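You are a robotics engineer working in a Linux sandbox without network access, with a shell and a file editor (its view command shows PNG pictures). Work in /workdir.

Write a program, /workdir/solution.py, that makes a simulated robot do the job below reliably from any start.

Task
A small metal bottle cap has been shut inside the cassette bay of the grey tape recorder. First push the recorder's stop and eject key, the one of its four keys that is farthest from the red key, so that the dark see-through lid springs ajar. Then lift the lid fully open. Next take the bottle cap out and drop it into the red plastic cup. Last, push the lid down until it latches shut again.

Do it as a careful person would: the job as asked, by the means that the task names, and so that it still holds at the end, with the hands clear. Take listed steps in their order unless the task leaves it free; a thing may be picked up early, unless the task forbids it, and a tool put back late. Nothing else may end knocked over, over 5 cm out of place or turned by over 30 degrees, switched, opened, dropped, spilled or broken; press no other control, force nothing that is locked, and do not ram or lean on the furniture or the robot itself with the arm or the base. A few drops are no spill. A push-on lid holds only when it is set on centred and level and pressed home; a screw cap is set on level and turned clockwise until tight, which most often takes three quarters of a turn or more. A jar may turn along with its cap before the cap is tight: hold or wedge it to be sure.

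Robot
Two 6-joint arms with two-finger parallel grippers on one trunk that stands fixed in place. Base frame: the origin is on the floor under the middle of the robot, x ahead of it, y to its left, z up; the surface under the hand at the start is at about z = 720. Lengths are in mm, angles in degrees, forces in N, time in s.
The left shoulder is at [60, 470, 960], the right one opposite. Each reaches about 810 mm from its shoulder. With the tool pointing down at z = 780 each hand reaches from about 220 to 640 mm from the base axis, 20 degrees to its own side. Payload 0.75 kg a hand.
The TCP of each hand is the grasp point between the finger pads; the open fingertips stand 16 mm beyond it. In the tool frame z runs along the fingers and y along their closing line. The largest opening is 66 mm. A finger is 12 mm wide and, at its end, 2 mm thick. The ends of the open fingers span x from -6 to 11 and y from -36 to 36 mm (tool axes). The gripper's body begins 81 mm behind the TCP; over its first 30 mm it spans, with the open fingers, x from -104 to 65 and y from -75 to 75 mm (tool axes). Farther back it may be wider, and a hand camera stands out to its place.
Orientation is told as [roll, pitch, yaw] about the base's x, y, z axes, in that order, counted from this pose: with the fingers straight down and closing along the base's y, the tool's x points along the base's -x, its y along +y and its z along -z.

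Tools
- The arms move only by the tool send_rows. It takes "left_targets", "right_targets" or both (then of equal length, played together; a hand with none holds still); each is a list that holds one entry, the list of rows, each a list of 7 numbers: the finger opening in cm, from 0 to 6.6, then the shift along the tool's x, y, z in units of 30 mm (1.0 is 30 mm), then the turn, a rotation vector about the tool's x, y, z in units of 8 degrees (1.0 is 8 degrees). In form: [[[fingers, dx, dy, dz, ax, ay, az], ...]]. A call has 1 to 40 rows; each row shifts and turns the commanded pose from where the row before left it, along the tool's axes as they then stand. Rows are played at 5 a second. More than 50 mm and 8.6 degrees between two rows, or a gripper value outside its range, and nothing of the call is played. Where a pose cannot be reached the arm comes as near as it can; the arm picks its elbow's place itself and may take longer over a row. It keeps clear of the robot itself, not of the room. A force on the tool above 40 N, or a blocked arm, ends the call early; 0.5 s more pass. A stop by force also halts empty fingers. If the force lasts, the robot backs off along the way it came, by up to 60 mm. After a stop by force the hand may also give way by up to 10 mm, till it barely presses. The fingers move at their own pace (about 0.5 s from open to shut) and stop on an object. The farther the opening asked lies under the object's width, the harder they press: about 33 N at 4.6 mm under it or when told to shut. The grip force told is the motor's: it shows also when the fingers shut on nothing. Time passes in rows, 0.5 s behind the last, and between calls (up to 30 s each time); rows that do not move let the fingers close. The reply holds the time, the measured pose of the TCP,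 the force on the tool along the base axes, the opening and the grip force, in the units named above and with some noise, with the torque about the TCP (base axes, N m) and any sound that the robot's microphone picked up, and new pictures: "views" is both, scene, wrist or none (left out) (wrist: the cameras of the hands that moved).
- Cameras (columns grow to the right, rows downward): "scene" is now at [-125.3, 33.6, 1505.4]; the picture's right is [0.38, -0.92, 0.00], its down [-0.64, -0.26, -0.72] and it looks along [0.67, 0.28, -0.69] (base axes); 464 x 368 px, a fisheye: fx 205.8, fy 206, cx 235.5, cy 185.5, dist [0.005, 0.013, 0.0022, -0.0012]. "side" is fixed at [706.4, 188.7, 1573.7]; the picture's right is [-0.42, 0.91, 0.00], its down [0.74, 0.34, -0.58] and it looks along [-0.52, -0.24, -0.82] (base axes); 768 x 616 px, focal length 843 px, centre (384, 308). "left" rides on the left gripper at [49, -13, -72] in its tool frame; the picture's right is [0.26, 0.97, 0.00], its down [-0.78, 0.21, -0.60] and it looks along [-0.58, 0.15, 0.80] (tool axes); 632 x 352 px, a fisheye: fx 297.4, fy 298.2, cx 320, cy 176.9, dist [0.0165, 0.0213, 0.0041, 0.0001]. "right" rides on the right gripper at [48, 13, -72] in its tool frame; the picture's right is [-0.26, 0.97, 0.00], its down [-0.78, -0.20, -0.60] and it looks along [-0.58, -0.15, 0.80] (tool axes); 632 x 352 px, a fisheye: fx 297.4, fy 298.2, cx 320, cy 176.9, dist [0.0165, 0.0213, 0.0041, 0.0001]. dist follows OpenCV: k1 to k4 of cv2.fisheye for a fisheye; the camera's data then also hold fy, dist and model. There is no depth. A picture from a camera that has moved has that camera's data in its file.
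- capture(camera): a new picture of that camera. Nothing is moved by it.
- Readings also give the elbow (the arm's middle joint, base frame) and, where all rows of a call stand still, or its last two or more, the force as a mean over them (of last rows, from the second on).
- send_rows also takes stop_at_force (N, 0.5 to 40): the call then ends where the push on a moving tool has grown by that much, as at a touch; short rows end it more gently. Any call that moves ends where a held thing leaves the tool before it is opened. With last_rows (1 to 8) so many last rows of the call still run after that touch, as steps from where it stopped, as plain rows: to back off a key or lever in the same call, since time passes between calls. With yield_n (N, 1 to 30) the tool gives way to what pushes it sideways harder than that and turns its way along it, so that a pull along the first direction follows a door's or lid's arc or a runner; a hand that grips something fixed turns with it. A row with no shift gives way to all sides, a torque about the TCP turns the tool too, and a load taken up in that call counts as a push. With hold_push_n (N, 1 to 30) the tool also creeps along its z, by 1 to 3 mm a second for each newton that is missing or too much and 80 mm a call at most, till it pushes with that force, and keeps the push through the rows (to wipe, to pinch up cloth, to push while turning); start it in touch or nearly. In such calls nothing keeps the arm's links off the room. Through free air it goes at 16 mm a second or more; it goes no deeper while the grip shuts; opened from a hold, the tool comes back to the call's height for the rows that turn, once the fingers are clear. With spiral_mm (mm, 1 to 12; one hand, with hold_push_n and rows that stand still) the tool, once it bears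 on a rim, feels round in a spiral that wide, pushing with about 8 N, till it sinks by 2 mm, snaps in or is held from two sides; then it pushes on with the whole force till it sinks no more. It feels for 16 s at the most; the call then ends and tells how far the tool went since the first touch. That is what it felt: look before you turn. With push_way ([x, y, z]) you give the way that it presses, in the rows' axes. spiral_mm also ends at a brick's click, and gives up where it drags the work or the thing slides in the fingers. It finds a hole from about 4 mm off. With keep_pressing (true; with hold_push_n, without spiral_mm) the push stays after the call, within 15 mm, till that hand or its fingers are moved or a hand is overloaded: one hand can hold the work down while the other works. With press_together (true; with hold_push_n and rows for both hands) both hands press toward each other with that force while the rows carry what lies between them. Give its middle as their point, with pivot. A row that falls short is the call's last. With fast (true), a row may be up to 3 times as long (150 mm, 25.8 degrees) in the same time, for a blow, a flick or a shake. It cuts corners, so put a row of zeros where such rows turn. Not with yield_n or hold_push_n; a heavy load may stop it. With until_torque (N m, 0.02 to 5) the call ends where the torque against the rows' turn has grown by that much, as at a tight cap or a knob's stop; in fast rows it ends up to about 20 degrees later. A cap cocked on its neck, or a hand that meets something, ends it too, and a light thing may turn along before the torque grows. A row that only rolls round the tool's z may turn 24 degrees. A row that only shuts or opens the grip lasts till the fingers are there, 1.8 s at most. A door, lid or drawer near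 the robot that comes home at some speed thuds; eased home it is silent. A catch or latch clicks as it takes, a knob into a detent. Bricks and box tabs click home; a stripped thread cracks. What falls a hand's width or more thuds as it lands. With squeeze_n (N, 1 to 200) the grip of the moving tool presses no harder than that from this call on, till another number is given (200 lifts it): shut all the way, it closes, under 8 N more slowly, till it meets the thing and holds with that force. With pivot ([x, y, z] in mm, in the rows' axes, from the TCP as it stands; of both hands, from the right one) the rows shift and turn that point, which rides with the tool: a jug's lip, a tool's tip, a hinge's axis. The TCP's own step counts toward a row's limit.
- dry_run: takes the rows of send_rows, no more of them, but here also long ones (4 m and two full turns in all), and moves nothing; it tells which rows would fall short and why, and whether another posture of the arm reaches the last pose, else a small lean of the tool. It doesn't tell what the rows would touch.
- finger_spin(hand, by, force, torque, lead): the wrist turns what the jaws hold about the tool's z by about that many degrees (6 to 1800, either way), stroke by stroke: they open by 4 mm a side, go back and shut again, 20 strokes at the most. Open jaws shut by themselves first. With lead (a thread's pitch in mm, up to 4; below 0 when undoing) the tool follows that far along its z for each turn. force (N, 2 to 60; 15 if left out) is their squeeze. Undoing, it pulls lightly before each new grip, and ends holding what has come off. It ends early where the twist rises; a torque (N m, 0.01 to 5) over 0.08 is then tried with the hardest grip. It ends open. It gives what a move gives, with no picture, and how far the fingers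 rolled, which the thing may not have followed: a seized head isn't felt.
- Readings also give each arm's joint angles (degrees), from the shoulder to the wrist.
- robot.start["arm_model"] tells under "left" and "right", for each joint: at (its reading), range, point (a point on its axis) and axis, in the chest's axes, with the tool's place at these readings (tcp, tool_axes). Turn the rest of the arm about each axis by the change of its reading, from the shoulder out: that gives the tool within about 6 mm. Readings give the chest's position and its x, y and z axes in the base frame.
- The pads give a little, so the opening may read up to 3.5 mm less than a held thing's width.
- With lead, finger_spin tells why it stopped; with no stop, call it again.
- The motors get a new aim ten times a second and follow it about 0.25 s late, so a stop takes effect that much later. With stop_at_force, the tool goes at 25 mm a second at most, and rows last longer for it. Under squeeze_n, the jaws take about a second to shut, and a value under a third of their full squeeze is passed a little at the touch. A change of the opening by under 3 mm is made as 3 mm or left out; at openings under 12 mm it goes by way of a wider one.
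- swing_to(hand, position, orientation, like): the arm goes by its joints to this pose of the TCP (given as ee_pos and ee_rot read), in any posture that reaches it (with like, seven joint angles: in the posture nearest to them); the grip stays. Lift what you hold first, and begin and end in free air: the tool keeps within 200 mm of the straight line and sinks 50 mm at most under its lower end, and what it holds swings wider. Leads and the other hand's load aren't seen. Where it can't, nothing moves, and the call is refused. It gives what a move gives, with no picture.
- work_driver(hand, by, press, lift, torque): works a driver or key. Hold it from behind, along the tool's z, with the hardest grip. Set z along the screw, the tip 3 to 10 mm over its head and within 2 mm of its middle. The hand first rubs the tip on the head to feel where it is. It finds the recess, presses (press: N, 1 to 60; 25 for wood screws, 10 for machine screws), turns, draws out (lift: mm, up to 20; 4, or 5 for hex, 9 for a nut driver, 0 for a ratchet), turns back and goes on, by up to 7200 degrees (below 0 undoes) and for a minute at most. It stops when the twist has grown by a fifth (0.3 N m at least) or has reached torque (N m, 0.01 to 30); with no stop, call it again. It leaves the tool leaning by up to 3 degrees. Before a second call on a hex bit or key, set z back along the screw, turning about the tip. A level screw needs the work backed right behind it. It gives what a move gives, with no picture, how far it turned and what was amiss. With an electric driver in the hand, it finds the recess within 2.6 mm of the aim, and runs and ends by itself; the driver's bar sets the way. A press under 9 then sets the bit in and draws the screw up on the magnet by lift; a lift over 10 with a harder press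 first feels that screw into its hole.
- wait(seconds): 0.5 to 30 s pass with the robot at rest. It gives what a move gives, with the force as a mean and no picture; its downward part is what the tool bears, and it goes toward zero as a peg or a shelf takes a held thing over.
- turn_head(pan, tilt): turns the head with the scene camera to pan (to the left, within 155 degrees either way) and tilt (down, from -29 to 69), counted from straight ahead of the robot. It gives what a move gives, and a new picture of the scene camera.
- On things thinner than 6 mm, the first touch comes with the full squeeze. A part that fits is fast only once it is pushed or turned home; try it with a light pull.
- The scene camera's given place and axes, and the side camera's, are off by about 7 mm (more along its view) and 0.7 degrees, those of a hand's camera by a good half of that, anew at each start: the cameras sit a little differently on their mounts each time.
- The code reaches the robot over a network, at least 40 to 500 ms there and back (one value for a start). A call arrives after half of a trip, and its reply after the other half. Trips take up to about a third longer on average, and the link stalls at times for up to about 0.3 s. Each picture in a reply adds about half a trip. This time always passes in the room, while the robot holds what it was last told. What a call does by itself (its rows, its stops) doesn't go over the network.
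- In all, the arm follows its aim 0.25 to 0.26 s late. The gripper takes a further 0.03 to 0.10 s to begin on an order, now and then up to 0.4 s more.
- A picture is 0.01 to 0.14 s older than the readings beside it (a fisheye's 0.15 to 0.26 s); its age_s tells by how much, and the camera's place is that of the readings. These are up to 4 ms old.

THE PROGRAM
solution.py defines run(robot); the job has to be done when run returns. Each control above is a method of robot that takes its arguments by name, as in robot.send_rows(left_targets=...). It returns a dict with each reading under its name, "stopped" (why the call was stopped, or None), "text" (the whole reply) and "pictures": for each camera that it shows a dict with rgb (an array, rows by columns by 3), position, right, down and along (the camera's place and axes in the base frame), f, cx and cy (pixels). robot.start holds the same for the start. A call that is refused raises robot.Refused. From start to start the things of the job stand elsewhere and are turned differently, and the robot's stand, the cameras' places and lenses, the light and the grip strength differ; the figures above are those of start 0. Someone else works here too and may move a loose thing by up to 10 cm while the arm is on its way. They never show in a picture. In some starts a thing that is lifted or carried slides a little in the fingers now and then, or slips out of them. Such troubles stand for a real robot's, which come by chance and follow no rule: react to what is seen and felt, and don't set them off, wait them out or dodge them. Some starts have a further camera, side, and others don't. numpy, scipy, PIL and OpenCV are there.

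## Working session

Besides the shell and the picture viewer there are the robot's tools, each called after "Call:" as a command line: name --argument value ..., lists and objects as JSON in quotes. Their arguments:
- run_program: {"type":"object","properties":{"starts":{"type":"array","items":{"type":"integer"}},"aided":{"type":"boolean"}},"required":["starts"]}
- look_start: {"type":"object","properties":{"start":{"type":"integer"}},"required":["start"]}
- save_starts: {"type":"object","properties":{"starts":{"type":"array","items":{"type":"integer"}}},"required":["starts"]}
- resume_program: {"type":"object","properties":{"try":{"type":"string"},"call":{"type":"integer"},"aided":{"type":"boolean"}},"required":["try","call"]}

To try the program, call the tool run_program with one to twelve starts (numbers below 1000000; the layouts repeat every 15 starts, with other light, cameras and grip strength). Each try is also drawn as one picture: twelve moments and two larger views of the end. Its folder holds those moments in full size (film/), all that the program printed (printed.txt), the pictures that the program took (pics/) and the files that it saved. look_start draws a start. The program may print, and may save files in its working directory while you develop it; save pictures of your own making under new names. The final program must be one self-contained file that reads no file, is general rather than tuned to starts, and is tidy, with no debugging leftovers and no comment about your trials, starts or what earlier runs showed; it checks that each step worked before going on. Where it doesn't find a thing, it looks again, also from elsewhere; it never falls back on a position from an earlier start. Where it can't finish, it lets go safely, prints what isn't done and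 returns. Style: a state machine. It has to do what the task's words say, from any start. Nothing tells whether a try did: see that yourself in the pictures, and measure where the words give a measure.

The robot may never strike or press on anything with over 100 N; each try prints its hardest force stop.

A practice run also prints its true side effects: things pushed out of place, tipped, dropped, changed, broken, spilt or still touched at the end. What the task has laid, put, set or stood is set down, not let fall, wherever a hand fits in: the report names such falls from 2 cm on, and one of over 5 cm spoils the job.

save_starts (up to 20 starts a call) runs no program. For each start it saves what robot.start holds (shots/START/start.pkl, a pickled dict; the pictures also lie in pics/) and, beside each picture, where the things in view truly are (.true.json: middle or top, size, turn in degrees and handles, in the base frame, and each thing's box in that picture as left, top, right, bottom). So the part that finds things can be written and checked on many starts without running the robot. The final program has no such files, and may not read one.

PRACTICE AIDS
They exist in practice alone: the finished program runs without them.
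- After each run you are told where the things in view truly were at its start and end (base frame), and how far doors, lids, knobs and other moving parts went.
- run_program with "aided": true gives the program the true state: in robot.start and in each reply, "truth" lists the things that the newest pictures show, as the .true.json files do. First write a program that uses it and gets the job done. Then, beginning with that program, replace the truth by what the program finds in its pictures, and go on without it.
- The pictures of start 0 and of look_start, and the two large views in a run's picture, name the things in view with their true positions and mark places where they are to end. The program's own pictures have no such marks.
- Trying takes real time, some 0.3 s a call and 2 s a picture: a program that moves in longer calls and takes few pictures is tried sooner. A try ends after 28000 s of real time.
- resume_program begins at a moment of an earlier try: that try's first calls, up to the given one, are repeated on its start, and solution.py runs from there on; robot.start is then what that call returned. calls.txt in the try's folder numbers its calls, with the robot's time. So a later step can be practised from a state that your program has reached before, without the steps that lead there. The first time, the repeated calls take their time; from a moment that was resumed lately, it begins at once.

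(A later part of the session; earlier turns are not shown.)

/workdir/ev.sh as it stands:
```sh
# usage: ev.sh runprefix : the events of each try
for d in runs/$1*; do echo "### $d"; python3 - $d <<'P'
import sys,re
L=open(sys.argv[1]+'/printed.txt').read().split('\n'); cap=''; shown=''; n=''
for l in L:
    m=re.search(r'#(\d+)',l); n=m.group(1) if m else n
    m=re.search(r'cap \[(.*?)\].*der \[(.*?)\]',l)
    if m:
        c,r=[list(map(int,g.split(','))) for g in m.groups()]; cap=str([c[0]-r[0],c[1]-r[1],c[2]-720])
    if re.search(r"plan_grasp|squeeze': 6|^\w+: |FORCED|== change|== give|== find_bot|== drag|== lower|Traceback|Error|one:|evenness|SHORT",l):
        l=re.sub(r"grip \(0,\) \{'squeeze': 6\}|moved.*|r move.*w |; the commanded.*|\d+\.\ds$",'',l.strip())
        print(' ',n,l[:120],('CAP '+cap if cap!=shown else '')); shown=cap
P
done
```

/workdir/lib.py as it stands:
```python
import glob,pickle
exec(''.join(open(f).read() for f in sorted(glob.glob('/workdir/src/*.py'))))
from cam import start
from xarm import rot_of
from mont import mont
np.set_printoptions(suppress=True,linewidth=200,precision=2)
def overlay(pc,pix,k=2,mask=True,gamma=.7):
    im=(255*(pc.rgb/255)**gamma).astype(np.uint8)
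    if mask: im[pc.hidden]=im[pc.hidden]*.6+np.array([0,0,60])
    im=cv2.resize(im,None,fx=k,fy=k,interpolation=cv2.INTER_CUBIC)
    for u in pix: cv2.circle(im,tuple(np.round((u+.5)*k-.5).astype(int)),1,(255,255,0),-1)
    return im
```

```bash
cd /workdir && sh ev.sh 028_start113; sh ev.sh 028_start114; cat from.sh; cat show.py
```

```text
### runs/028_start113
   == change_hands 
  57 plan_grasp r [ 18.   -0.7 -18. ] lid 100 (30, 130, 1.1)  CAP [18, 0, 37]
  70 #70  w 1.2 F 1.4  
  71 take_cap: the fingers missed the cap 
  81 plan_grasp r [ 33.  -11.2 -18. ] lid 101 (15, 175, 6.0)  CAP [33, -11, 37]
  94 #94  w 29.4 F 7.1  
  98 FORCED DROP at [ -7.2  37.9 164.8] 3/15 
  98 drop_cap: the cap has left the fingers 
  110 plan_grasp r [ 11.9 -48.4 -18. ] lid 101 None  CAP [13, -47, 37]
  110 plan_grasp drag (Grasp(lean=15, yaw=-180, room=6), 6, array([18, 18,  0]))  
  110 == drag_cap 
  129 plan_grasp r [ 13.  -48.8 -18. ] lid 101 None  CAP [14, -48, 37]
  129 plan_grasp drag (Grasp(lean=15, yaw=175, room=np.float64(4.967927974905669)), 9, array([18, 27,  0]))  
  129 == drag_cap 
  148 plan_grasp r [ 13.3 -46.3 -18. ] lid 100 None  CAP [14, -45, 37]
  148 plan_grasp drag (Grasp(lean=15, yaw=-155, room=6), 6, array([18, 18,  0]))  
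  148 == drag_cap 
  166 plan_grasp r [ 15.4 -44.5 -18. ] lid 100 None  CAP [16, -44, 37]
  166 plan_grasp drag (Grasp(lean=15, yaw=140, room=np.float64(5.775178581116898)), 6, array([18, 18,  0]))  
  166 == drag_cap 
  185 == change_hands CAP [17, -44, 37]
  193 plan_grasp l [ 17.1 -45.1 -18. ] lid 100 None  
  193 plan_grasp drag None  
  193 == change_hands 
  206 plan_grasp r [ 15.9 -44.6 -18. ] lid 100 None  
  206 plan_grasp drag (Grasp(lean=20, yaw=160, room=6), 6, array([18, 18,  0]))  
  206 == drag_cap 
  225 plan_grasp r [ 18.6 -45.6 -18. ] lid 100 None  CAP [20, -45, 37]
  225 plan_grasp drag (Grasp(lean=15, yaw=-180, room=6), 6, array([18, 18,  0]))  
  225 == drag_cap 
  243 plan_grasp r [ 19.8 -43.8 -18. ] lid 100 None  CAP [20, -44, 37]
  243 plan_grasp drag (Grasp(lean=15, yaw=140, room=6), 9, array([18, 27,  0]))  
  243 == drag_cap 
  262 plan_grasp r [ 18.1 -48.9 -18. ] lid 100 None  CAP [19, -48, 37]
  262 plan_grasp drag (Grasp(lean=15, yaw=-160, room=6), 6, array([18, 18,  0]))  
  262 == drag_cap 
  282 == change_hands CAP [20, -47, 37]
  290 plan_grasp l [ 20.8 -50.1 -18. ] lid 100 None  
  290 plan_grasp drag None  
  290 == change_hands 
  307 Not done: the cap is not in the cup. 
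### runs/028_start114
   == change_hands 
  39 plan_grasp r [ 18.   -0.4 -18. ] lid 100 (30, 130, 1.1)  CAP [18, 0, 37]
  53 #53  w 29.0 F 6.1  
  57 FORCED DROP at [  8.7  41.4 156.6] 2/14 
  57 drop_cap: the cap has left the fingers 
  66 plan_grasp r [ 16.2   0.2 -18. ] lid 101 (35, 130, 2.0)  CAP [16, 1, 37]
  79 #79  w 29.0 F 5.8  
  81 #81 t183 the measured one SHORT 
  81 take_cap: the cap has left the fingers 
  90 plan_grasp r [ 28.6  -8.8 -18. ] lid 100 (15, -165, 5.6)  CAP [29, -6, 37]
  104 #104  w 29.3 F 7.9  
  115 cup evenness -0.06 [367.3 102.5 720.6] CAP [-81, 244, 7]
  124 Done: the cap is in the cup and the lid is latched. 
# usage: from.sh run state nlines
awk -v s="== $2" '$0==s{f=1} f' runs/$1/printed.txt | head -${3:-40} | cut -c1-230
from lib import *
import sys
class Fake:
    def __init__(s,st): s.start=st
    def capture(s,camera): return s.r
def views(run):
    L=pickle.load(open(f'/workdir/runs/{run}/log.pkl','rb')); rb=Fake(L[0]['r']); Ws={}
    for e in L:
        if 'world' in e:
            w=e['world']; side=w['side']
            if side not in Ws: Ws[side]=World(rb,Arm(rb,side))
            W=Ws[side]; W.values=w['values'].copy(); W.covariance=w['cov'].copy(); W.mount=Pose(*w['mount']); W.told=Pose(*w['told'])
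            W.picture=Picture(e['r']['pictures'][side]); W.picture.hidden|=Fingers.mask(W.picture,W.mount,w['width'],w.get('holding',15<w['width']<36))
            W.cup=w.get('cup'); W.bottle=w.get('bottle')
            yield e,W
if __name__=='__main__':
    run=sys.argv[1]; sel=[int(x) for x in sys.argv[2].split(',')] if len(sys.argv)>2 and sys.argv[2]!='all' else None; k=float(sys.argv[3]) if len(sys.argv)>3 else 1; cols=int(sys.argv[4]) if len(sys.argv)>4 else 3
    ims=[];lab=[]
    for e,W in views(run):
        if sel and e['n'] not in sel: continue
        v=e['fit']['values'] if 'fit' in e else W.values
        ims.append(overlay(W.picture,W.fitter(v,W.covariance).outline(v)[1][::1 if k>1.2 else 2] if 'fit' in e else [],k,mask=False)); lab.append(str(e['n']))
    mont(ims,'/workdir/v/a.png',cols,labels=lab)
```

View /workdir/runs/028_start113/film.png

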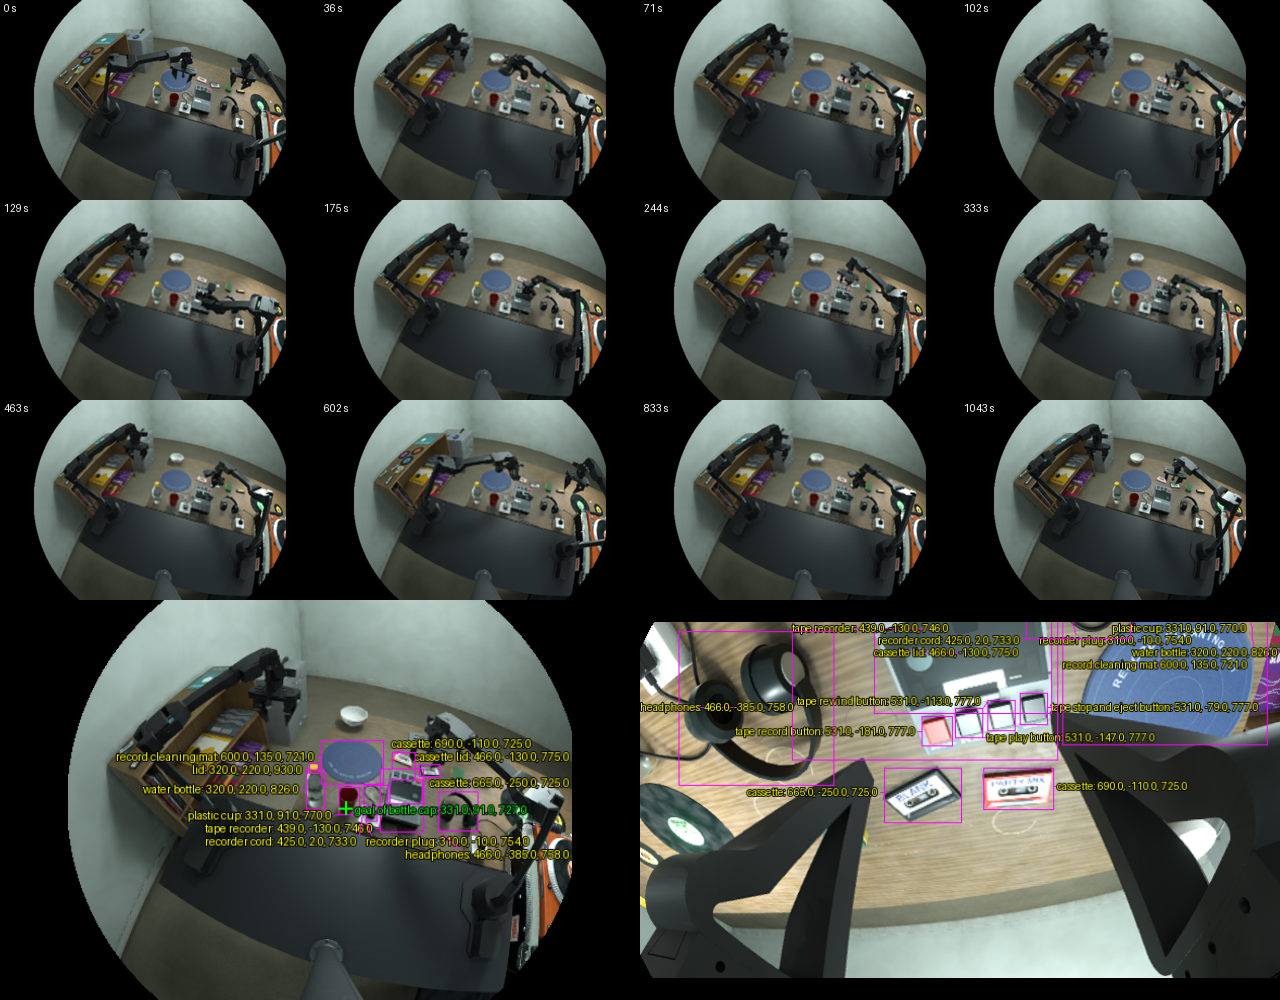

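```bash
cd /workdir && sh from.sh 028_start113 drag_cap 75 | cut -c1-200; python3 show.py 028_start113 110,114,116,118,129,137 1 2
```

```text
== drag_cap
  #112 t319 r move [ 458.6 -180.5  891. ] err [-0.7  0.3 -0. ] w 0.0   
  #113 t320 r move [ 458.6 -180.5  851.7] err [ 0.8  0.9 -0.2] w 0.0   
  #114 t322 r move [ 458.6 -180.5  816.7] err [ 0.4  0.5 -0. ] w 0.0   
  #115 look  LID 100.0 cap [452, -177, 757] cup [331, 91, 770] der [439, -130, 746]
     fit True [ 443.1 -125.4  772.6    3.1  100.8   -3.     3.4   -1.    -2.6   -1.2    7.4] n 130 q 0.55
  #116 t326 r move [ 449.5 -176.7  799.5] err [0.9 0.8 1.3] w 0.0   
  #117 look  LID 100.0 cap [452, -177, 757] cup [331, 91, 770] der [439, -130, 746]
     fit True [ 443.2 -125.4  772.6    2.9  100.8   -5.7    2.5   -1.5   -2.4   -1.     7.5] n 77 q 0.68
  #118 t329 r move [ 448.4 -175.8  785.9] err [-0.5 -0.9 -1.3] w 0.0   
  #119 look  LID 100.0 cap [452, -177, 757] cup [331, 91, 770] der [439, -130, 746]
     fit True [ 443.2 -125.4  772.6    2.9  100.8   -5.7    2.3   -1.4   -2.3   -0.9    7.5] n 60 q 0.71
  #120 t333 r move [ 447.9 -175.3  777.2] err [-0.6 -0.6  2.5] w 0.0   
  #121 t334 r move [ 447.9 -175.3  774.7] err [0.5 0.4 4.8] w 0.0   
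  #122 t339 r move [ 465.9 -157.3  774.7] err [-3.2  0.7 -0.7] w 0.0   
  #123 t340 r move [ 462.7 -156.6  832. ] err [-1.8 -0.5 -0.1] w 0.0   
  #124 t342 r move [ 460.9 -157.1  892. ] err [-3.6 -0.6  4.5] w 0.0   
== find_cap
  #125 t346 r move [ 471.1 -155.7  919.4] err [-0.2 -0.9 -1.6] w 66.0   
  #126 look  LID 100.0 cap [453, -178, 757] cup [331, 91, 770] der [439, -130, 746]
     fit True [ 443.2 -125.2  772.6    3.2  100.8    3.1    1.6   -1.3   -3.4   -1.8    7.1] n 286 q 0.68
  caps
  plan_view [ 459.4 -154.4  720.6] (350, 130) lean 30 turned -162 eye [  0.   0. 350.] 0.7s
  #128 t359 r move [ 456.3 -157.7  985.5] err [-0.2  0.9 -1.7] w 66.0   
  #129 look  LID 100.0 cap [453, -178, 757] cup [331, 91, 770] der [439, -130, 746]
     fit True [ 443.1 -125.2  772.5    3.4  100.7    3.2    7.4    0.4   -3.6   -2.5    6.8] n 430 q 0.66
  caps [ 13.  -48.8 -18. ]
== plan_pick
  plan_grasp r [ 13.  -48.8 -18. ] lid 101 None 3.5s
  plan_grasp drag (Grasp(lean=15, yaw=175, room=np.float64(4.967927974905669)), 9, array([18, 27,  0])) 19.6s
== drag_cap
  #131 t398 r move [ 456.5 -181.3  890.1] err [-1.3 -0.6 -1.2] w 0.0   
  #132 t400 r move [ 456.5 -181.3  850.8] err [1.4 0.4 0.9] w 0.0   
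  #133 t402 r move [ 456.5 -181.3  815.8] err [-0.3  0.4 -1. ] w 0.0   
  #134 look  LID 100.0 cap [453, -178, 757] cup [331, 91, 770] der [439, -130, 746]
     fit True [ 443.  -125.3  772.5    3.1  100.6   10.     3.5   -1.8   -2.3   -1.4    7.2] n 155 q 0.69
  #135 t405 r move [ 449.5 -176.4  798.2] err [ 0.3 -0.9 -0.6] w 0.0   
  #136 look  LID 100.0 cap [453, -178, 757] cup [331, 91, 770] der [439, -130, 746]
     fit True [ 443.  -125.3  772.5    3.   100.6   10.2    2.8   -2.5   -2.    -1.2    7.4] n 126 q 0.69
  #137 t409 r move [ 449.5 -175.6  785.7] err [-0.2  0.   0.2] w 0.0   
  #138 look  LID 100.0 cap [453, -178, 757] cup [331, 91, 770] der [439, -130, 746]
     fit True [ 443.  -125.3  772.5    2.9  100.6   10.3    2.8   -2.2   -2.    -1.     7.6] n 99 q 0.71
  #139 t412 r move [ 449.2 -175.8  777. ] err [-0.3 -0.   2.6] w 0.0   
  #140 t414 r move [ 449.2 -175.8  774.5] err [-0.   0.4  5.1] w 0.0   
  #141 t419 r move [ 467.2 -148.8  774.5] err [-0.8 -1.3 -0.2] w 0.0   
  #142 t421 r move [ 466.4 -150.1  832.7] err [-1.1  0.6  2.1] w 0.0   
  #143 t423 r move [ 465.3 -149.5  892.7] err [0.2 0.2 3.3] w 0.0   
== find_cap
  #144 t426 r move [ 454.9 -156.1  920.2] err [ 0.9  0.3 -0.5] w 66.0   
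  #145 look  LID 100.0 cap [453, -175, 757] cup [331, 91, 770] der [439, -130, 746]
     fit True [ 443.  -125.4  772.5    2.8  100.5    3.7    0.4   -1.9   -3.3   -1.6    6.9] n 291 q 0.70
  caps
  plan_view [ 476.7 -145.2  720.5] (350, 130) lean 30 turned -162 eye [  0.   0. 350.] 0.7s
  #147 t440 r move [ 472.8 -147.3  986. ] err [-0.6  0.5 -0.8] w 66.0   
  #148 look  LID 100.0 cap [453, -175, 757] cup [331, 91, 770] der [439, -130, 746]
     fit True [ 443.  -125.5  772.4    2.6  100.5    2.6    8.6    0.9   -3.8   -2.4    6.1] n 415 q 0.67
  caps [ 13.3 -46.3 -18. ]
== plan_pick
  plan_grasp r [ 13.3 -46.3 -18. ] lid 100 None 2.1s
  plan_grasp drag (Grasp(lean=15, yaw=-155, room=6), 6, array([18, 18,  0])) 8.7s
== drag_cap
  #150 t468 r move [ 456.4 -179.7  889.5] err [-1.3  0.5 -0.3] w 0.9   
  #151 t469 r move [ 456.4 -179.7  850.2] err [ 0.  -0.8  0.4] w 0.9   
  #152 t471 r move [ 456.4 -179.7  815.2] err [ 0.6 -0.6 -1.8] w 0.9   
  #153 look  LID 100.0 cap [453, -175, 757] cup [331, 91, 770] der [439, -130, 746]
     fit True [ 442.9 -125.7  772.4    2.1  100.4    8.3    5.3   -0.2   -2.7   -1.3    6.1] n 113 q 0.72
  #154 t474 r move [ 450.1 -175.4  797.6] err [-0.7  0.8 -0.1] w 0.9   
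  #155 look  LID 100.0 cap [453, -175, 757] cup [331, 91, 770] der [439, -130, 746]
     fit True [ 442.9 -125.7  772.4    2.   100.4    9.2    4.7   -0.4   -2.6   -1.     6.3] n 96 q 0.75
  #156 t478 r move [ 449.6 -174.8  784.8] err [-0.3 -0.  -2.2] w 0.9   
  #157 look  LID 100.0 cap [453, -175, 757] cup [331, 91, 770] der [439, -130, 746]
     fit True [ 442.9 -125.7  772.4    2.   100.4    9.5    4.6   -0.3   -2.5   -1.     6.4] n 64 q 0.77
  #158 t481 r move [ 449.4 -174.6  776. ] err [0.3 0.5 3.2] w 0.9   
  #159 t486 r move [ 467.4 -156.6  776. ] err [-1.5 -1.4  2. ] w 0.0   
  #160 t487 r move [ 465.9 -158.   830.7] err [-0.5  0.4  4.9] w 0.0   
```

View /workdir/v/a.png

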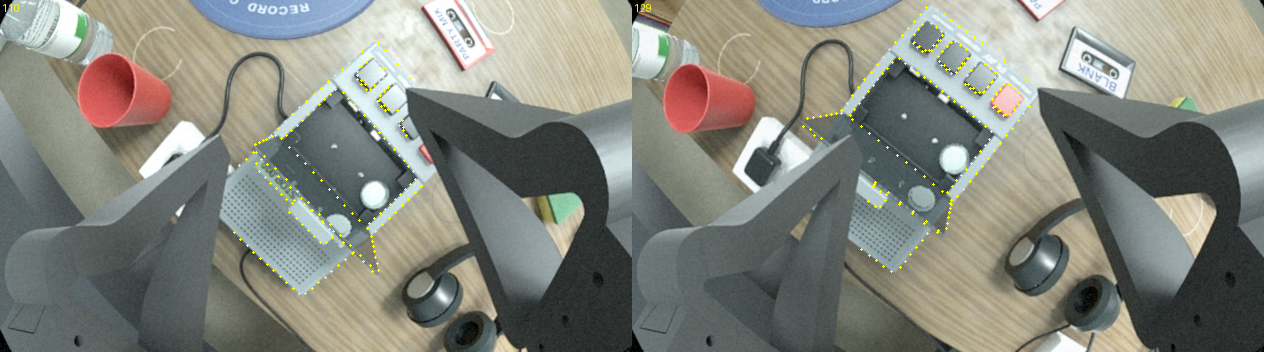

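```bash
cd /workdir && python3 show.py 028_start113 115,117,119,138,157,126 1 2
```

```text
(no output)
```

View /workdir/v/a.png

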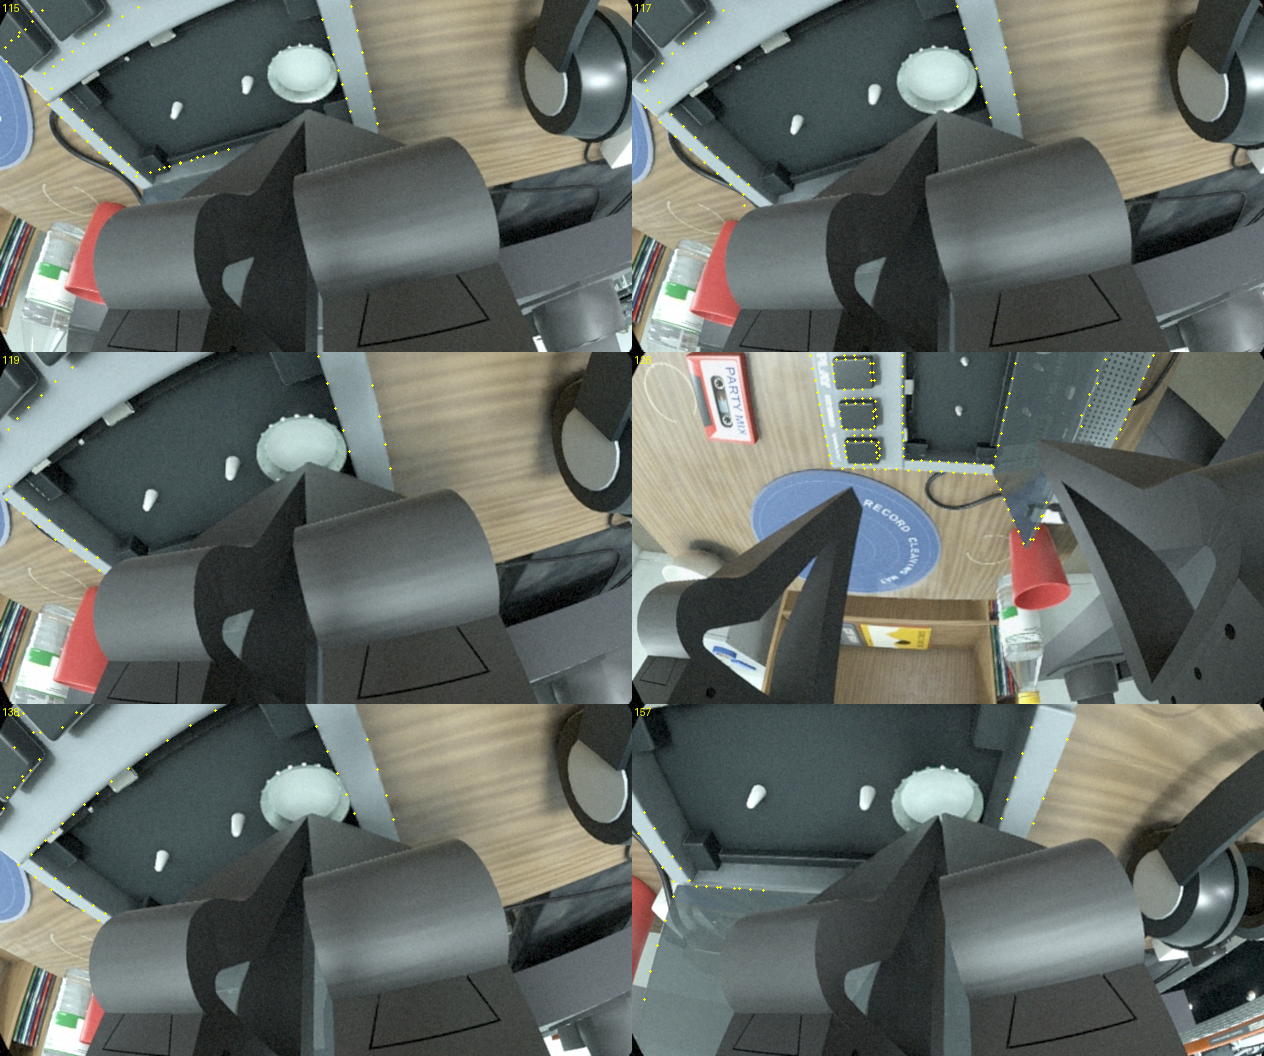

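```bash
cd /workdir && grep -l "== drag_cap" runs/*/printed.txt; for f in $(grep -l "== drag_cap" runs/*/printed.txt | grep -v 028_); do echo "#### $f"; grep -E -A17 "plan_grasp drag \(" $f | grep -E "drag \(|move|look" | cut -c1-130 | head -30; done
```

```text
runs/021_start8/printed.txt
runs/022_start13/printed.txt
runs/022_start9/printed.txt
runs/023_start14/printed.txt
runs/024_start14/printed.txt
runs/027_start105/printed.txt
runs/027_start107/printed.txt
runs/027_start109/printed.txt
runs/028_start113/printed.txt
#### runs/021_start8/printed.txt
  plan_grasp drag (Grasp(lean=40, yaw=-150, room=np.float64(1.361019064957702)), 6, array([18,  0,  0])) 78.5s
  #127 t362 l move [374.7  57.9 886.4] err [ 1.1  1.2 -2. ] w 0.0   
  #128 t363 l move [374.7  57.9 811.7] err [-0.8 -0.2 -0.5] w 0.0   
  #129 t365 l move [374.7  57.9 776.7] err [-1.6  0.4 -1. ] w 0.0   
  #130 look  LID 98.9 cap [364, 42, 723] cup [327, 94, 770] der [440, -129, 746]
  #131 t367 l move [372.   48.5 771.5] err [-1.5  0.8 -1.1] w 0.0   
  #132 look  LID 98.9 cap [364, 42, 723] cup [327, 94, 770] der [440, -129, 746]
  #133 t370 l move [372.9  48.2 759.7] err [ 0.1 -0.8 -0.9] w 0.0   
  #134 look  LID 98.9 cap [364, 42, 723] cup [327, 94, 770] der [440, -129, 746]
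  #135 grip (30,) {} w 30.0 F 0.0 moved [ 1.1 -0.8 -0.5] 
  #136 t377 l move [365.3  58.8 990.7] err [0.3 0.9 1.4] w 30.0   
  plan_grasp drag (Grasp(lean=20, yaw=175, room=np.float64(3.4507200011315966)), 6, array([18, 18,  0])) 17.4s
  #164 t463 l move [352.3  77.2 886.8] err [ 0.9 -0.4 -1.1] w 23.1   
  #165 t464 l move [370.   53.  813.5] err [0.5 0.2 2.3] w 0.1   
  #166 t466 l move [370.   53.  778.5] err [ 0.5 -0.2  0.1] w 0.1   
  #167 look  LID 98.9 cap [364, 42, 723] cup [322, 99, 770] der [440, -129, 746]
  #168 t468 l move [366.8  49.6 770.8] err [ 1.1 -0.2  1.5] w 0.1   
  #169 look  LID 98.9 cap [364, 42, 723] cup [322, 99, 770] der [440, -129, 746]
  #170 t471 l move [367.3  49.6 757.8] err [-2.   0.5 -2.7] w 0.1   
  #171 look  LID 98.9 cap [364, 42, 723] cup [322, 99, 770] der [440, -129, 746]
  #172 t474 l move [367.8  49.5 748.8] err [-0.6  0.4  0.3] w 0.1   
  #173 t475 l move [367.8  49.5 746.3] err [ 0.7 -1.   2.5] w 0.1   
  #174 t476 l move [367.8  49.5 743.8] err [ 2.2 -2.7  5. ] w 0.1   
  #175 t481 l move [385.8  67.5 743.8] err [1.  0.9 5.2] w 0.1   
  #176 t484 l move [377.3  80.  895.9] err [1.6 0.8 0.7] w 0.1   
#### runs/022_start13/printed.txt
  plan_grasp drag (Grasp(lean=10, yaw=170, room=np.float64(0.7214507225137936)), 6, array([18,  0,  0])) 41.0s
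  #66 t192 r move [409.5 -74.8 891.9] err [-0.8  1.3 -1.6] w 0.0   
  #67 t194 r move [439.3 -41.1 852.5] err [-0.6 -0.6 -0.2] w 0.0   
  #68 t196 r move [439.3 -41.1 817.5] err [ 0.2  1.8 -0.4] w 0.0   
  #69 look  LID 100.0 cap [440, -44, 757] cup [392, 119, 770] der [440, -80, 746]
  #70 t198 r move [437.4 -46.8 799.8] err [ 2.3 -1.2  4.3] w 0.0   
  #71 look  LID 100.0 cap [440, -44, 757] cup [392, 119, 770] der [440, -80, 746]
  #72 t201 r move [437.1 -47.  786.9] err [-1.8 -0.7 -1.2] w 0.0   
  #73 look  LID 100.0 cap [440, -44, 757] cup [392, 119, 770] der [440, -80, 746]
  #74 t204 r move [437.  -46.1 778.3] err [-1.3 -0.6  2.3] w 0.0   
  #75 t206 r move [437.1 -46.1 775.8] err [-1.1 -0.4  4.4] w 0.0   
  #76 grip (30,) {} w 29.3 F 0.1 moved [ 0.8 -1.1  0.5] 
  plan_grasp drag (Grasp(lean=10, yaw=170, room=np.float64(0.7055980830330668)), 6, array([  0, -18,   0])) 34.2s
  #85 t270 r move [408.9 -74.2 891.8] err [-0.8 -1.2  0.4] w 0.5   
  #86 t271 r move [438.6 -40.4 852.4] err [-0.9  0.7 -1.2] w 0.5   
  #87 t273 r move [438.6 -40.4 817.4] err [ 1.6  0.4 -1.5] w 0.5   
  #88 look  LID 100.0 cap [441, -42, 757] cup [392, 119, 770] der [439, -80, 746]
  #89 t276 r move [438.1 -44.9 800.2] err [ 0.5 -0.4  1.6] w 0.5   
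  #90 look  LID 100.0 cap [441, -42, 757] cup [392, 119, 770] der [439, -80, 746]
  #91 t279 r move [438.  -44.6 787. ] err [-2.3 -1.6 -3.8] w 0.5   
  #92 look  LID 100.0 cap [441, -42, 757] cup [392, 119, 770] der [439, -80, 746]
  #93 t282 r move [437.6 -44.2 778.3] err [1.6 1.3 2.7] w 0.5   
  #94 t283 r move [437.6 -44.2 775.8] err [2.3 1.4 4.7] w 0.6   
  #95 t286 r move [437.6 -62.2 775.8] err [ 2.9 -0.4  4.5] w 0.5   
  #96 t289 r move [420.  -84.5 893.2] err [ 0.7 -0.3  2. ] w 0.5   
#### runs/022_start9/printed.txt
  plan_grasp drag (Grasp(lean=-35, yaw=25, room=np.float64(-0.5013052288545623)), 6, array([  9, -18,   0])) 448.9s
  #121 t355 l move [391.2  95.  883.3] err [1.  0.2 0. ] w 0.0   
  #122 t357 l move [401.1  83.7 809.1] err [-0.   0.6  0.7] w 0.0   
  #123 t359 l move [401.1  83.7 774.1] err [-0.1 -0.6  0.1] w 0.0   
  #124 look  LID 100.0 cap [397, 77, 723] cup [358, 113, 770] der [438, -129, 746]
  #125 grip (30,) {} w 30.0 F 0.1 moved [ 0.4 -1.2 -0.3] 
  #126 t365 l move [381.7 104.5 973.3] err [0.4 0.2 1.9] w 30.0   
  #128 t370 l move [ 447.6   83.1 1000.4] err [ 0.4 -0.1 -1. ] w 65.9   
  #129 look  LID 100.0 cap [397, 77, 723] cup [350, 121, 770] der [438, -129, 746]
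#### runs/023_start14/printed.txt
  plan_grasp drag (Grasp(lean=-25, yaw=5, room=np.float64(-0.19062075346142393)), 9, array([27,  9,  0])) 382.8s
  #119 t388 l move [399.8 101.8 889. ] err [-0.3 -0.1  0.3] w 0.3   
  #120 t389 l move [399.8 101.8 815.5] err [-0.3 -0.6  2.4] w 0.3   
  #121 t391 l move [399.8 101.8 780.5] err [-0.6  1.1 -0.9] w 0.3   
  #122 look  LID 100.0 cap [399, 91, 723] cup [352, 54, 770] der [490, -180, 746]
  #123 grip (30,) {} w 30.2 F 0.1 moved [-0.5  0.2 -1.3] 
  #124 t396 l move [398.7 103.1 829. ] err [ 0.7 -0.4  0. ] w 30.2   
  #125 t398 l move [379.  124.7 979. ] err [ 0.8 -0.3  1.4] w 30.2   
  #127 t405 l move [ 443.7  106.6 1002.5] err [-1.1 -0.2 -4.7] w 66.1   
  #128 look  LID 100.0 cap [399, 91, 723] cup [352, 54, 770] der [490, -180, 746]
  plan_grasp drag (Grasp(lean=-30, yaw=10, room=np.float64(0.877086764415111)), 6, array([18, 18,  0])) 324.2s
  #168 t568 l move [386.8 105.  889.2] err [ 0.  -0.   0.1] w 0.9   
  #169 t570 l move [396.8  93.9 815.4] err [-1.6  1.  -0.7] w 0.9   
  #170 t572 l move [396.8  93.9 780.4] err [-0.9 -0.1  1.2] w 0.9   
  #171 look  LID 100.0 cap [397, 93, 723] cup [352, 54, 770] der [490, -180, 746]
  #172 grip (30,) {} w 29.9 F 0.0 moved [ 0.1 -0.3 -0.2] 
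  #173 t578 l move [396.   93.5 829.2] err [-0.3  0.5 -1.7] w 29.9   
  #174 t580 l move [375.7 116.3 979.2] err [0.4 0.9 0.4] w 29.9   
  #176 t586 l move [ 435.7  101.8 1000.6] err [-0.5 -1.  -2.9] w 65.8   
  #177 look  LID 100.0 cap [397, 93, 723] cup [352, 54, 770] der [490, -180, 746]
  plan_grasp drag (Grasp(lean=-30, yaw=10, room=np.float64(1.0742770584155692)), 6, array([18,  9,  0])) 169.1s
  #202 t708 l move [386.2 107.9 889.3] err [0.9 0.3 0. ] w 0.0   
  #203 t709 l move [396.2  96.8 815.5] err [ 0.3 -0.2  0.5] w 0.0   
  #204 t711 l move [396.2  96.8 780.5] err [ 0.1 -0.9 -0.4] w 0.0   
  #205 look  LID 100.0 cap [397, 95, 723] cup [352, 54, 770] der [490, -180, 746]
  #206 grip (30,) {} w 29.9 F 0.2 moved [ 0.  -0.2 -0.2] 
  #207 t717 l move [396.3  95.7 829.3] err [ 0.6 -0.   1.4] w 29.9   
  #208 t719 l move [376.8 118.  979.3] err [-1.4  0.   2.6] w 29.9   
  #210 t725 l move [ 435.1  104.8 1000.7] err [-0.5 -0.9 -3.4] w 66.1   
  #211 look  LID 100.0 cap [397, 95, 723] cup [352, 54, 770] der [490, -180, 746]
#### runs/024_start14/printed.txt
  plan_grasp drag (Grasp(lean=10, yaw=105, room=np.float64(1.8237541477683719)), 3, array([9, 9, 0])) 27.8s
  #122 t389 r move [422.6 -42.7 884.5] err [-1.  -0.4 -1.2] w 0.0   
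  #123 t390 r move [432.4 -31.4 811.1] err [ 0.6 -0.4  1.8] w 0.0   
  #124 t392 r move [432.4 -31.4 776.1] err [ 0.5 -0.4 -0.1] w 0.0   
  #125 look  LID 100.0 cap [431, -24, 723] cup [352, 54, 770] der [489, -180, 746]
  #126 t395 r move [431.9 -21.7 755.7] err [-1.6 -0.1 -1.3] w 0.0   
  #127 look  LID 100.0 cap [431, -24, 723] cup [352, 54, 770] der [489, -180, 746]
  #128 t398 r move [432.  -22.6 743.5] err [-0.   0.8 -0.3] w 0.0   
  #129 look  LID 100.0 cap [431, -24, 723] cup [352, 54, 770] der [489, -180, 746]
  #130 t400 r move [431.8 -22.1 734.5] err [0.9 0.6 5.7] w 0.0   
  #131 t403 r move [440.8 -13.1 734.5] err [1.9 1.  5.6] w 0.0   
  #132 t406 r move [442.7 -12.1 824.5] err [ 1.4 -0.2 -0.5] w 0.0   
  #133 t408 r move [424.6 -35.1 884.5] err [2.8 0.7 0.8] w 0.0   
  plan_grasp drag (Grasp(lean=15, yaw=100, room=np.float64(3.212666570954423)), 6, array([18, 18,  0])) 26.9s
  #190 t623 r move [423.3 -22.1 884.8] err [-0.7  0.6 -1.8] w 0.0   
  #191 t625 r move [423.3 -22.1 811.5] err [-0.1  0.7 -0.2] w 0.0   
  #192 t627 r move [423.3 -22.1 776.5] err [-0.2 -0.3 -0.3] w 0.0   
  #193 look  LID 100.0 cap [423, -15, 723] cup [352, 54, 770] der [489, -180, 746]
  #194 t630 r move [422.  -15.6 760.6] err [-0.3 -0.2  0.1] w 0.0   
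  #195 look  LID 100.0 cap [423, -15, 723] cup [352, 54, 770] der [489, -180, 746]
  #196 t633 r move [422.3 -15.1 746.7] err [0.9 0.7 1.2] w 0.0   
  #197 look  LID 100.0 cap [423, -15, 723] cup [352, 54, 770] der [489, -180, 746]
  #198 t636 r move [422.2 -14.9 737.7] err [0.1 0.9 2.5] w 0.0   
  #199 t638 r move [422.2 -14.9 735.2] err [0.8 1.9 4.7] w 0.0   
  #200 t642 r move [440.2   3.1 735.2] err [0.6 1.5 4.6] w 0.0   
  #201 t645 r move [440.8   4.6 824.8] err [ 0.4 -1.7 -1.4] w 0.0   
  #202 t647 r move [422.2 -20.3 884.8] err [-0.5  0.3 -1.8] w 0.0   
#### runs/027_start105/printed.txt
  plan_grasp drag (Grasp(lean=10, yaw=-40, room=np.float64(2.520412630357278)), 9, array([-27, -18,   0])) 58.6s
  #218 t562 l move [444.6  28.7 890.4] err [ 1.4  0.4 -0.7] w 9.0   
  #219 t564 l move [454.4  17.3 817. ] err [0.7 0.2 1.3] w 0.0   
  #220 t566 l move [454.4  17.3 782. ] err [ 0.1 -1.1  0.2] w 0.0   
  #221 look  LID 100.0 cap [451, 13, 723] cup [311, 112, 770] der [437, -130, 746]
  #222 t568 l move [453.2  10.7 757.7] err [-0.1 -1.9  1.4] w 0.0   
  #223 look  LID 100.0 cap [451, 13, 723] cup [311, 112, 770] der [437, -130, 746]
  #224 t571 l move [453.9  11.1 746.3] err [ 2.  -0.3  1.2] w 0.0   
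  #225 look  LID 100.0 cap [451, 13, 723] cup [311, 112, 770] der [437, -130, 746]
  #226 t574 l move [453.1  11.4 739.1] err [1.9 0.6 5.4] w 0.0   
  #227 t578 l move [426.1  -6.6 739.1] err [4.5 1.7 5.4] w 0.0   
  #228 t581 l move [430.6  -4.9 830. ] err [-0.3 -0.2  0.7] w 0.0   
  #229 t582 l move [421.    6.7 890. ] err [-0.3 -0.2  0.8] w 0.0   
#### runs/027_start107/printed.txt
  plan_grasp drag (Grasp(lean=10, yaw=-10, room=np.float64(2.1716052623508153)), 6, array([-9, 18,  0])) 80.3s
  #103 t363 r move [416.9 -41.3 883.6] err [-0.4 -0.5 -0.9] w 0.0   
  #104 t364 r move [426.5 -29.7 810.2] err [-1.5  0.8  0.2] w 0.0   
  #105 t367 r move [426.5 -29.7 775.2] err [ 1.3 -0.5  0.5] w 0.0   
  #106 look  LID 18.3 cap [428, -27, 723] cup [363, 100, 770] der [440, -130, 746]
  #107 t371 r move [431.3 -30.4 755.7] err [ 0.5 -0.3 -0.4] w 0.0   
  #108 look  LID 18.3 cap [428, -27, 723] cup [363, 100, 770] der [440, -130, 746]
  #109 t374 r move [433.1 -30.9 744.9] err [0.2 0.9 0.4] w 0.0   
  #110 look  LID 18.3 cap [428, -27, 723] cup [363, 100, 770] der [440, -130, 746]
  #111 t378 r move [432.8 -30.7 737.2] err [2.2 2.1 5.5] w 0.0   
  #112 t382 r move [423.8 -12.7 737.2] err [3.2 0.1 5.6] w 0.0   
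  #113 t384 r move [427.  -12.6 828.5] err [-1.7  1.1  0. ] w 0.0   
  #114 t386 r move [406.8 -35.2 888.4] err [0.1 1.  2. ] w 0.0   
#### runs/027_start109/printed.txt
  plan_grasp drag (Grasp(lean=15, yaw=160, room=6), 3, array([ 0, -9,  0])) 16.4s
  #86 t245 r move [ 431.3 -100.3  884.7] err [-0.4  0.7 -0.3] w 15.9   
  #87 t247 r move [453.  -79.5 845.4] err [-1.4 -1.  -0.3] w 0.0   
  #88 t249 r move [453.  -79.5 810.4] err [ 0.5  1.2 -0.5] w 0.0   
  #89 look  LID 100.0 cap [453, -84, 757] cup [377, 128, 770] der [440, -130, 746]
  #90 t252 r move [450.2 -83.3 792.3] err [1.8 0.2 2.6] w 0.0   
  #91 look  LID 100.0 cap [453, -84, 757] cup [377, 128, 770] der [440, -130, 746]
  #92 t256 r move [449.8 -83.8 779.8] err [-1. -0. -1.] w 0.0   
  #93 look  LID 100.0 cap [453, -84, 757] cup [377, 128, 770] der [440, -130, 746]
  #94 t260 r move [449.6 -84.1 771.4] err [-0.3  0.6  2.5] w 0.0   
  #95 t262 r move [449.6 -84.1 768.9] err [0.2 1.  4.7] w 0.0   
  #96 t264 r move [449.6 -93.1 768.9] err [1.5 3.7 5.1] w 0.0   
  #97 t266 r move [451.1 -89.4 825.8] err [ 1.3 -2.1 -0.6] w 0.0   
  #98 t268 r move [ 430.4 -111.9  885.8] err [ 1.1 -0.9  0.7] w 0.0   
  plan_grasp drag (Grasp(lean=30, yaw=140, room=np.float64(4.370506059173076)), 3, array([ 0, -9,  0])) 19.1s
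  #120 t342 r move [ 433.1 -102.5  885.3] err [-0.9  0.2 -0.1] w 26.7   
  #121 t343 r move [455.  -82.  845.6] err [-1.4  0.2 -0.5] w 0.0   
  #122 t345 r move [455.  -82.  810.6] err [ 2.2 -0.5 -0.3] w 0.0   
  #123 look  LID 100.0 cap [454, -85, 757] cup [377, 128, 770] der [440, -130, 746]
  #124 t349 r move [451.7 -85.8 791. ] err [ 0.2 -0.9 -2.1] w 0.0   
  #125 look  LID 100.0 cap [454, -85, 757] cup [377, 128, 770] der [440, -130, 746]
  #126 t352 r move [450.8 -86.  777.9] err [0.1 1.  1.6] w 0.0   
  #127 look  LID 100.0 cap [454, -85, 757] cup [377, 128, 770] der [440, -130, 746]
  #128 t356 r move [450.5 -85.9 769.5] err [0.1 0.3 2.8] w 0.0   
  #129 t358 r move [450.5 -94.9 769.5] err [0.3 1.2 3. ] w 0.0   
  #130 t360 r move [450.8 -93.7 822.6] err [-0.6 -0.8 -0.1] w 0.0   
  #131 t362 r move [ 439.1 -104.6  882.6] err [-0.5 -0.7  0.4] w 0.0   
  plan_grasp drag (Grasp(lean=35, yaw=135, room=np.float64(5.514885344883908)), 9, array([ 18, -27,   0])) 12.2s
  #152 t448 r move [ 436.7 -102.   884.3] err [-0.7 -0.4 -0. ] w 26.9   
  #153 t450 r move [458.6 -81.6 844.2] err [-0.3 -0.8 -0.3] w 0.0   
```

```bash
cd /workdir && grep -E "move|look" runs/028_start113/printed.txt | awk '{n=substr($1,2)+0} n>=176 && n<=182 || n>=214 && n<=222 || n>=233&&n<=241 || n>=251&&n<=259|| n>=270&&n<=279' | cut -c1-120; cat runs/028_start113/calls.txt | sed -n 118,126p | cut -c1-300
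```

```text
  #176 t555 r move [ 453.5 -170.5  778. ] err [1.2 0.6 2.6] w 0.0   
  #177 t557 r move [ 453.5 -170.5  775.5] err [1.4 0.9 5. ] w 0.0   
  #178 t561 r move [ 471.5 -152.5  775.5] err [-1.6 -0.5  0.4] w 0.0   
  #179 t563 r move [ 469.9 -153.   832.5] err [-0.5 -0.2  3.1] w 0.0   
  #180 t565 r move [ 469.4 -153.2  892.5] err [ 0.3 -0.1  3.7] w 0.0   
  #181 t567 r move [ 458.  -154.5  919.9] err [ 0.9 -0.3  1.1] w 66.0   
  #182 look  LID 100.0 cap [456, -174, 757] cup [331, 91, 770] der [439, -130, 746]
  #214 t702 r move [ 454.8 -171.3  787.1] err [-1.9 -0.  -0.7] w 0.0   
  #215 look  LID 100.0 cap [456, -174, 757] cup [331, 91, 770] der [439, -130, 746]
  #216 t705 r move [ 454.4 -171.4  778.6] err [-0.   0.3  2. ] w 0.0   
  #217 t707 r move [ 454.4 -171.4  776.1] err [0.3 0.5 4.3] w 0.0   
  #218 t711 r move [ 472.4 -153.4  776.1] err [-0.1  0.2 -0.4] w 0.0   
  #219 t713 r move [ 472.3 -153.2  833.1] err [0.1 0.  1.3] w 0.0   
  #220 t715 r move [ 472.4 -153.2  893.1] err [1.1 0.5 3.7] w 0.0   
  #221 t718 r move [ 457.  -155.6  920.5] err [ 1.   0.  -0.2] w 66.0   
  #222 look  LID 100.0 cap [459, -175, 757] cup [331, 91, 770] der [439, -130, 746]
  #233 t771 r move [ 455.3 -173.   785.4] err [-0.5  0.3  0. ] w 0.0   
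  #234 look  LID 100.0 cap [459, -175, 757] cup [331, 91, 770] der [439, -130, 746]
  #235 t774 r move [ 455.3 -172.7  776.9] err [-0.2  1.1  3. ] w 0.0   
  #236 t778 r move [ 473.3 -154.7  776.9] err [-1.4  0.8 -0.7] w 0.0   
  #237 t780 r move [ 471.9 -153.9  831.5] err [-0.1  1.   2.5] w 0.0   
  #238 t782 r move [ 459.9 -162.   891.5] err [0.3 1.2 2.7] w 0.0   
  #239 t786 r move [ 456.5 -157.   918.9] err [-0.5 -0.4  0.9] w 66.0   
  #240 look  LID 100.0 cap [459, -174, 757] cup [331, 91, 770] der [439, -130, 746]
  #251 t845 r move [ 457.3 -170.8  786.6] err [1.4 0.5 1.1] w 0.0   
  #252 look  LID 100.0 cap [459, -174, 757] cup [331, 91, 770] der [439, -130, 746]
  #253 t849 r move [ 457.5 -170.6  778. ] err [1.8 0.4 2.8] w 0.0   
  #254 t850 r move [ 457.5 -170.6  775.5] err [1.9 0.5 5.2] w 0.0   
  #255 t855 r move [ 475.5 -143.6  775.5] err [-0.6 -0.1 -0.4] w 0.0   
  #256 t857 r move [ 474.9 -143.7  832.5] err [-1.9  0.5  2.2] w 0.0   
  #257 t859 r move [ 473.  -143.2  892.5] err [-1.3 -0.8  1.8] w 0.0   
  #258 t862 r move [ 457.8 -155.   920. ] err [1.4 0.6 0.7] w 66.0   
  #259 look  LID 100.0 cap [458, -178, 757] cup [331, 91, 770] der [439, -130, 746]
  #270 t912 r move [ 453.7 -177.6  783.9] err [-0.4  0.5 -1.1] w 0.2   
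  #271 look  LID 100.0 cap [458, -178, 757] cup [331, 91, 770] der [439, -130, 746]
  #272 t916 r move [ 453.7 -177.4  775.6] err [1.8 0.8 3.4] w 0.2   
  #273 t920 r move [ 471.7 -159.4  775.6] err [-0.9 -1.7  1.7] w 0.2   
  #274 t922 r move [ 470.8 -161.1  830.4] err [0.3 0.2 2.8] w 0.2   
  #275 t924 r move [ 459.1 -169.9  890.4] err [-0.2  1.1  3.9] w 0.2   
  #276 t928 r move [ 456.4 -158.8  917.8] err [ 0.2 -2.4  0.1] w 66.0   
  #277 look  LID 100.0 cap [459, -177, 757] cup [331, 91, 770] der [439, -130, 746]
  #279 t942 r move [332.3  41.3 897.6] err [ 0.6 -0.4 -1.9] w 66.0   
118 329.3 s send_rows
119 329.7 s capture
120 332.6 s send_rows
121 334.3 s send_rows
122 338.6 s send_rows
123 340.4 s send_rows
124 342.3 s send_rows
125 345.8 s send_rows
126 346.1 s capture
```

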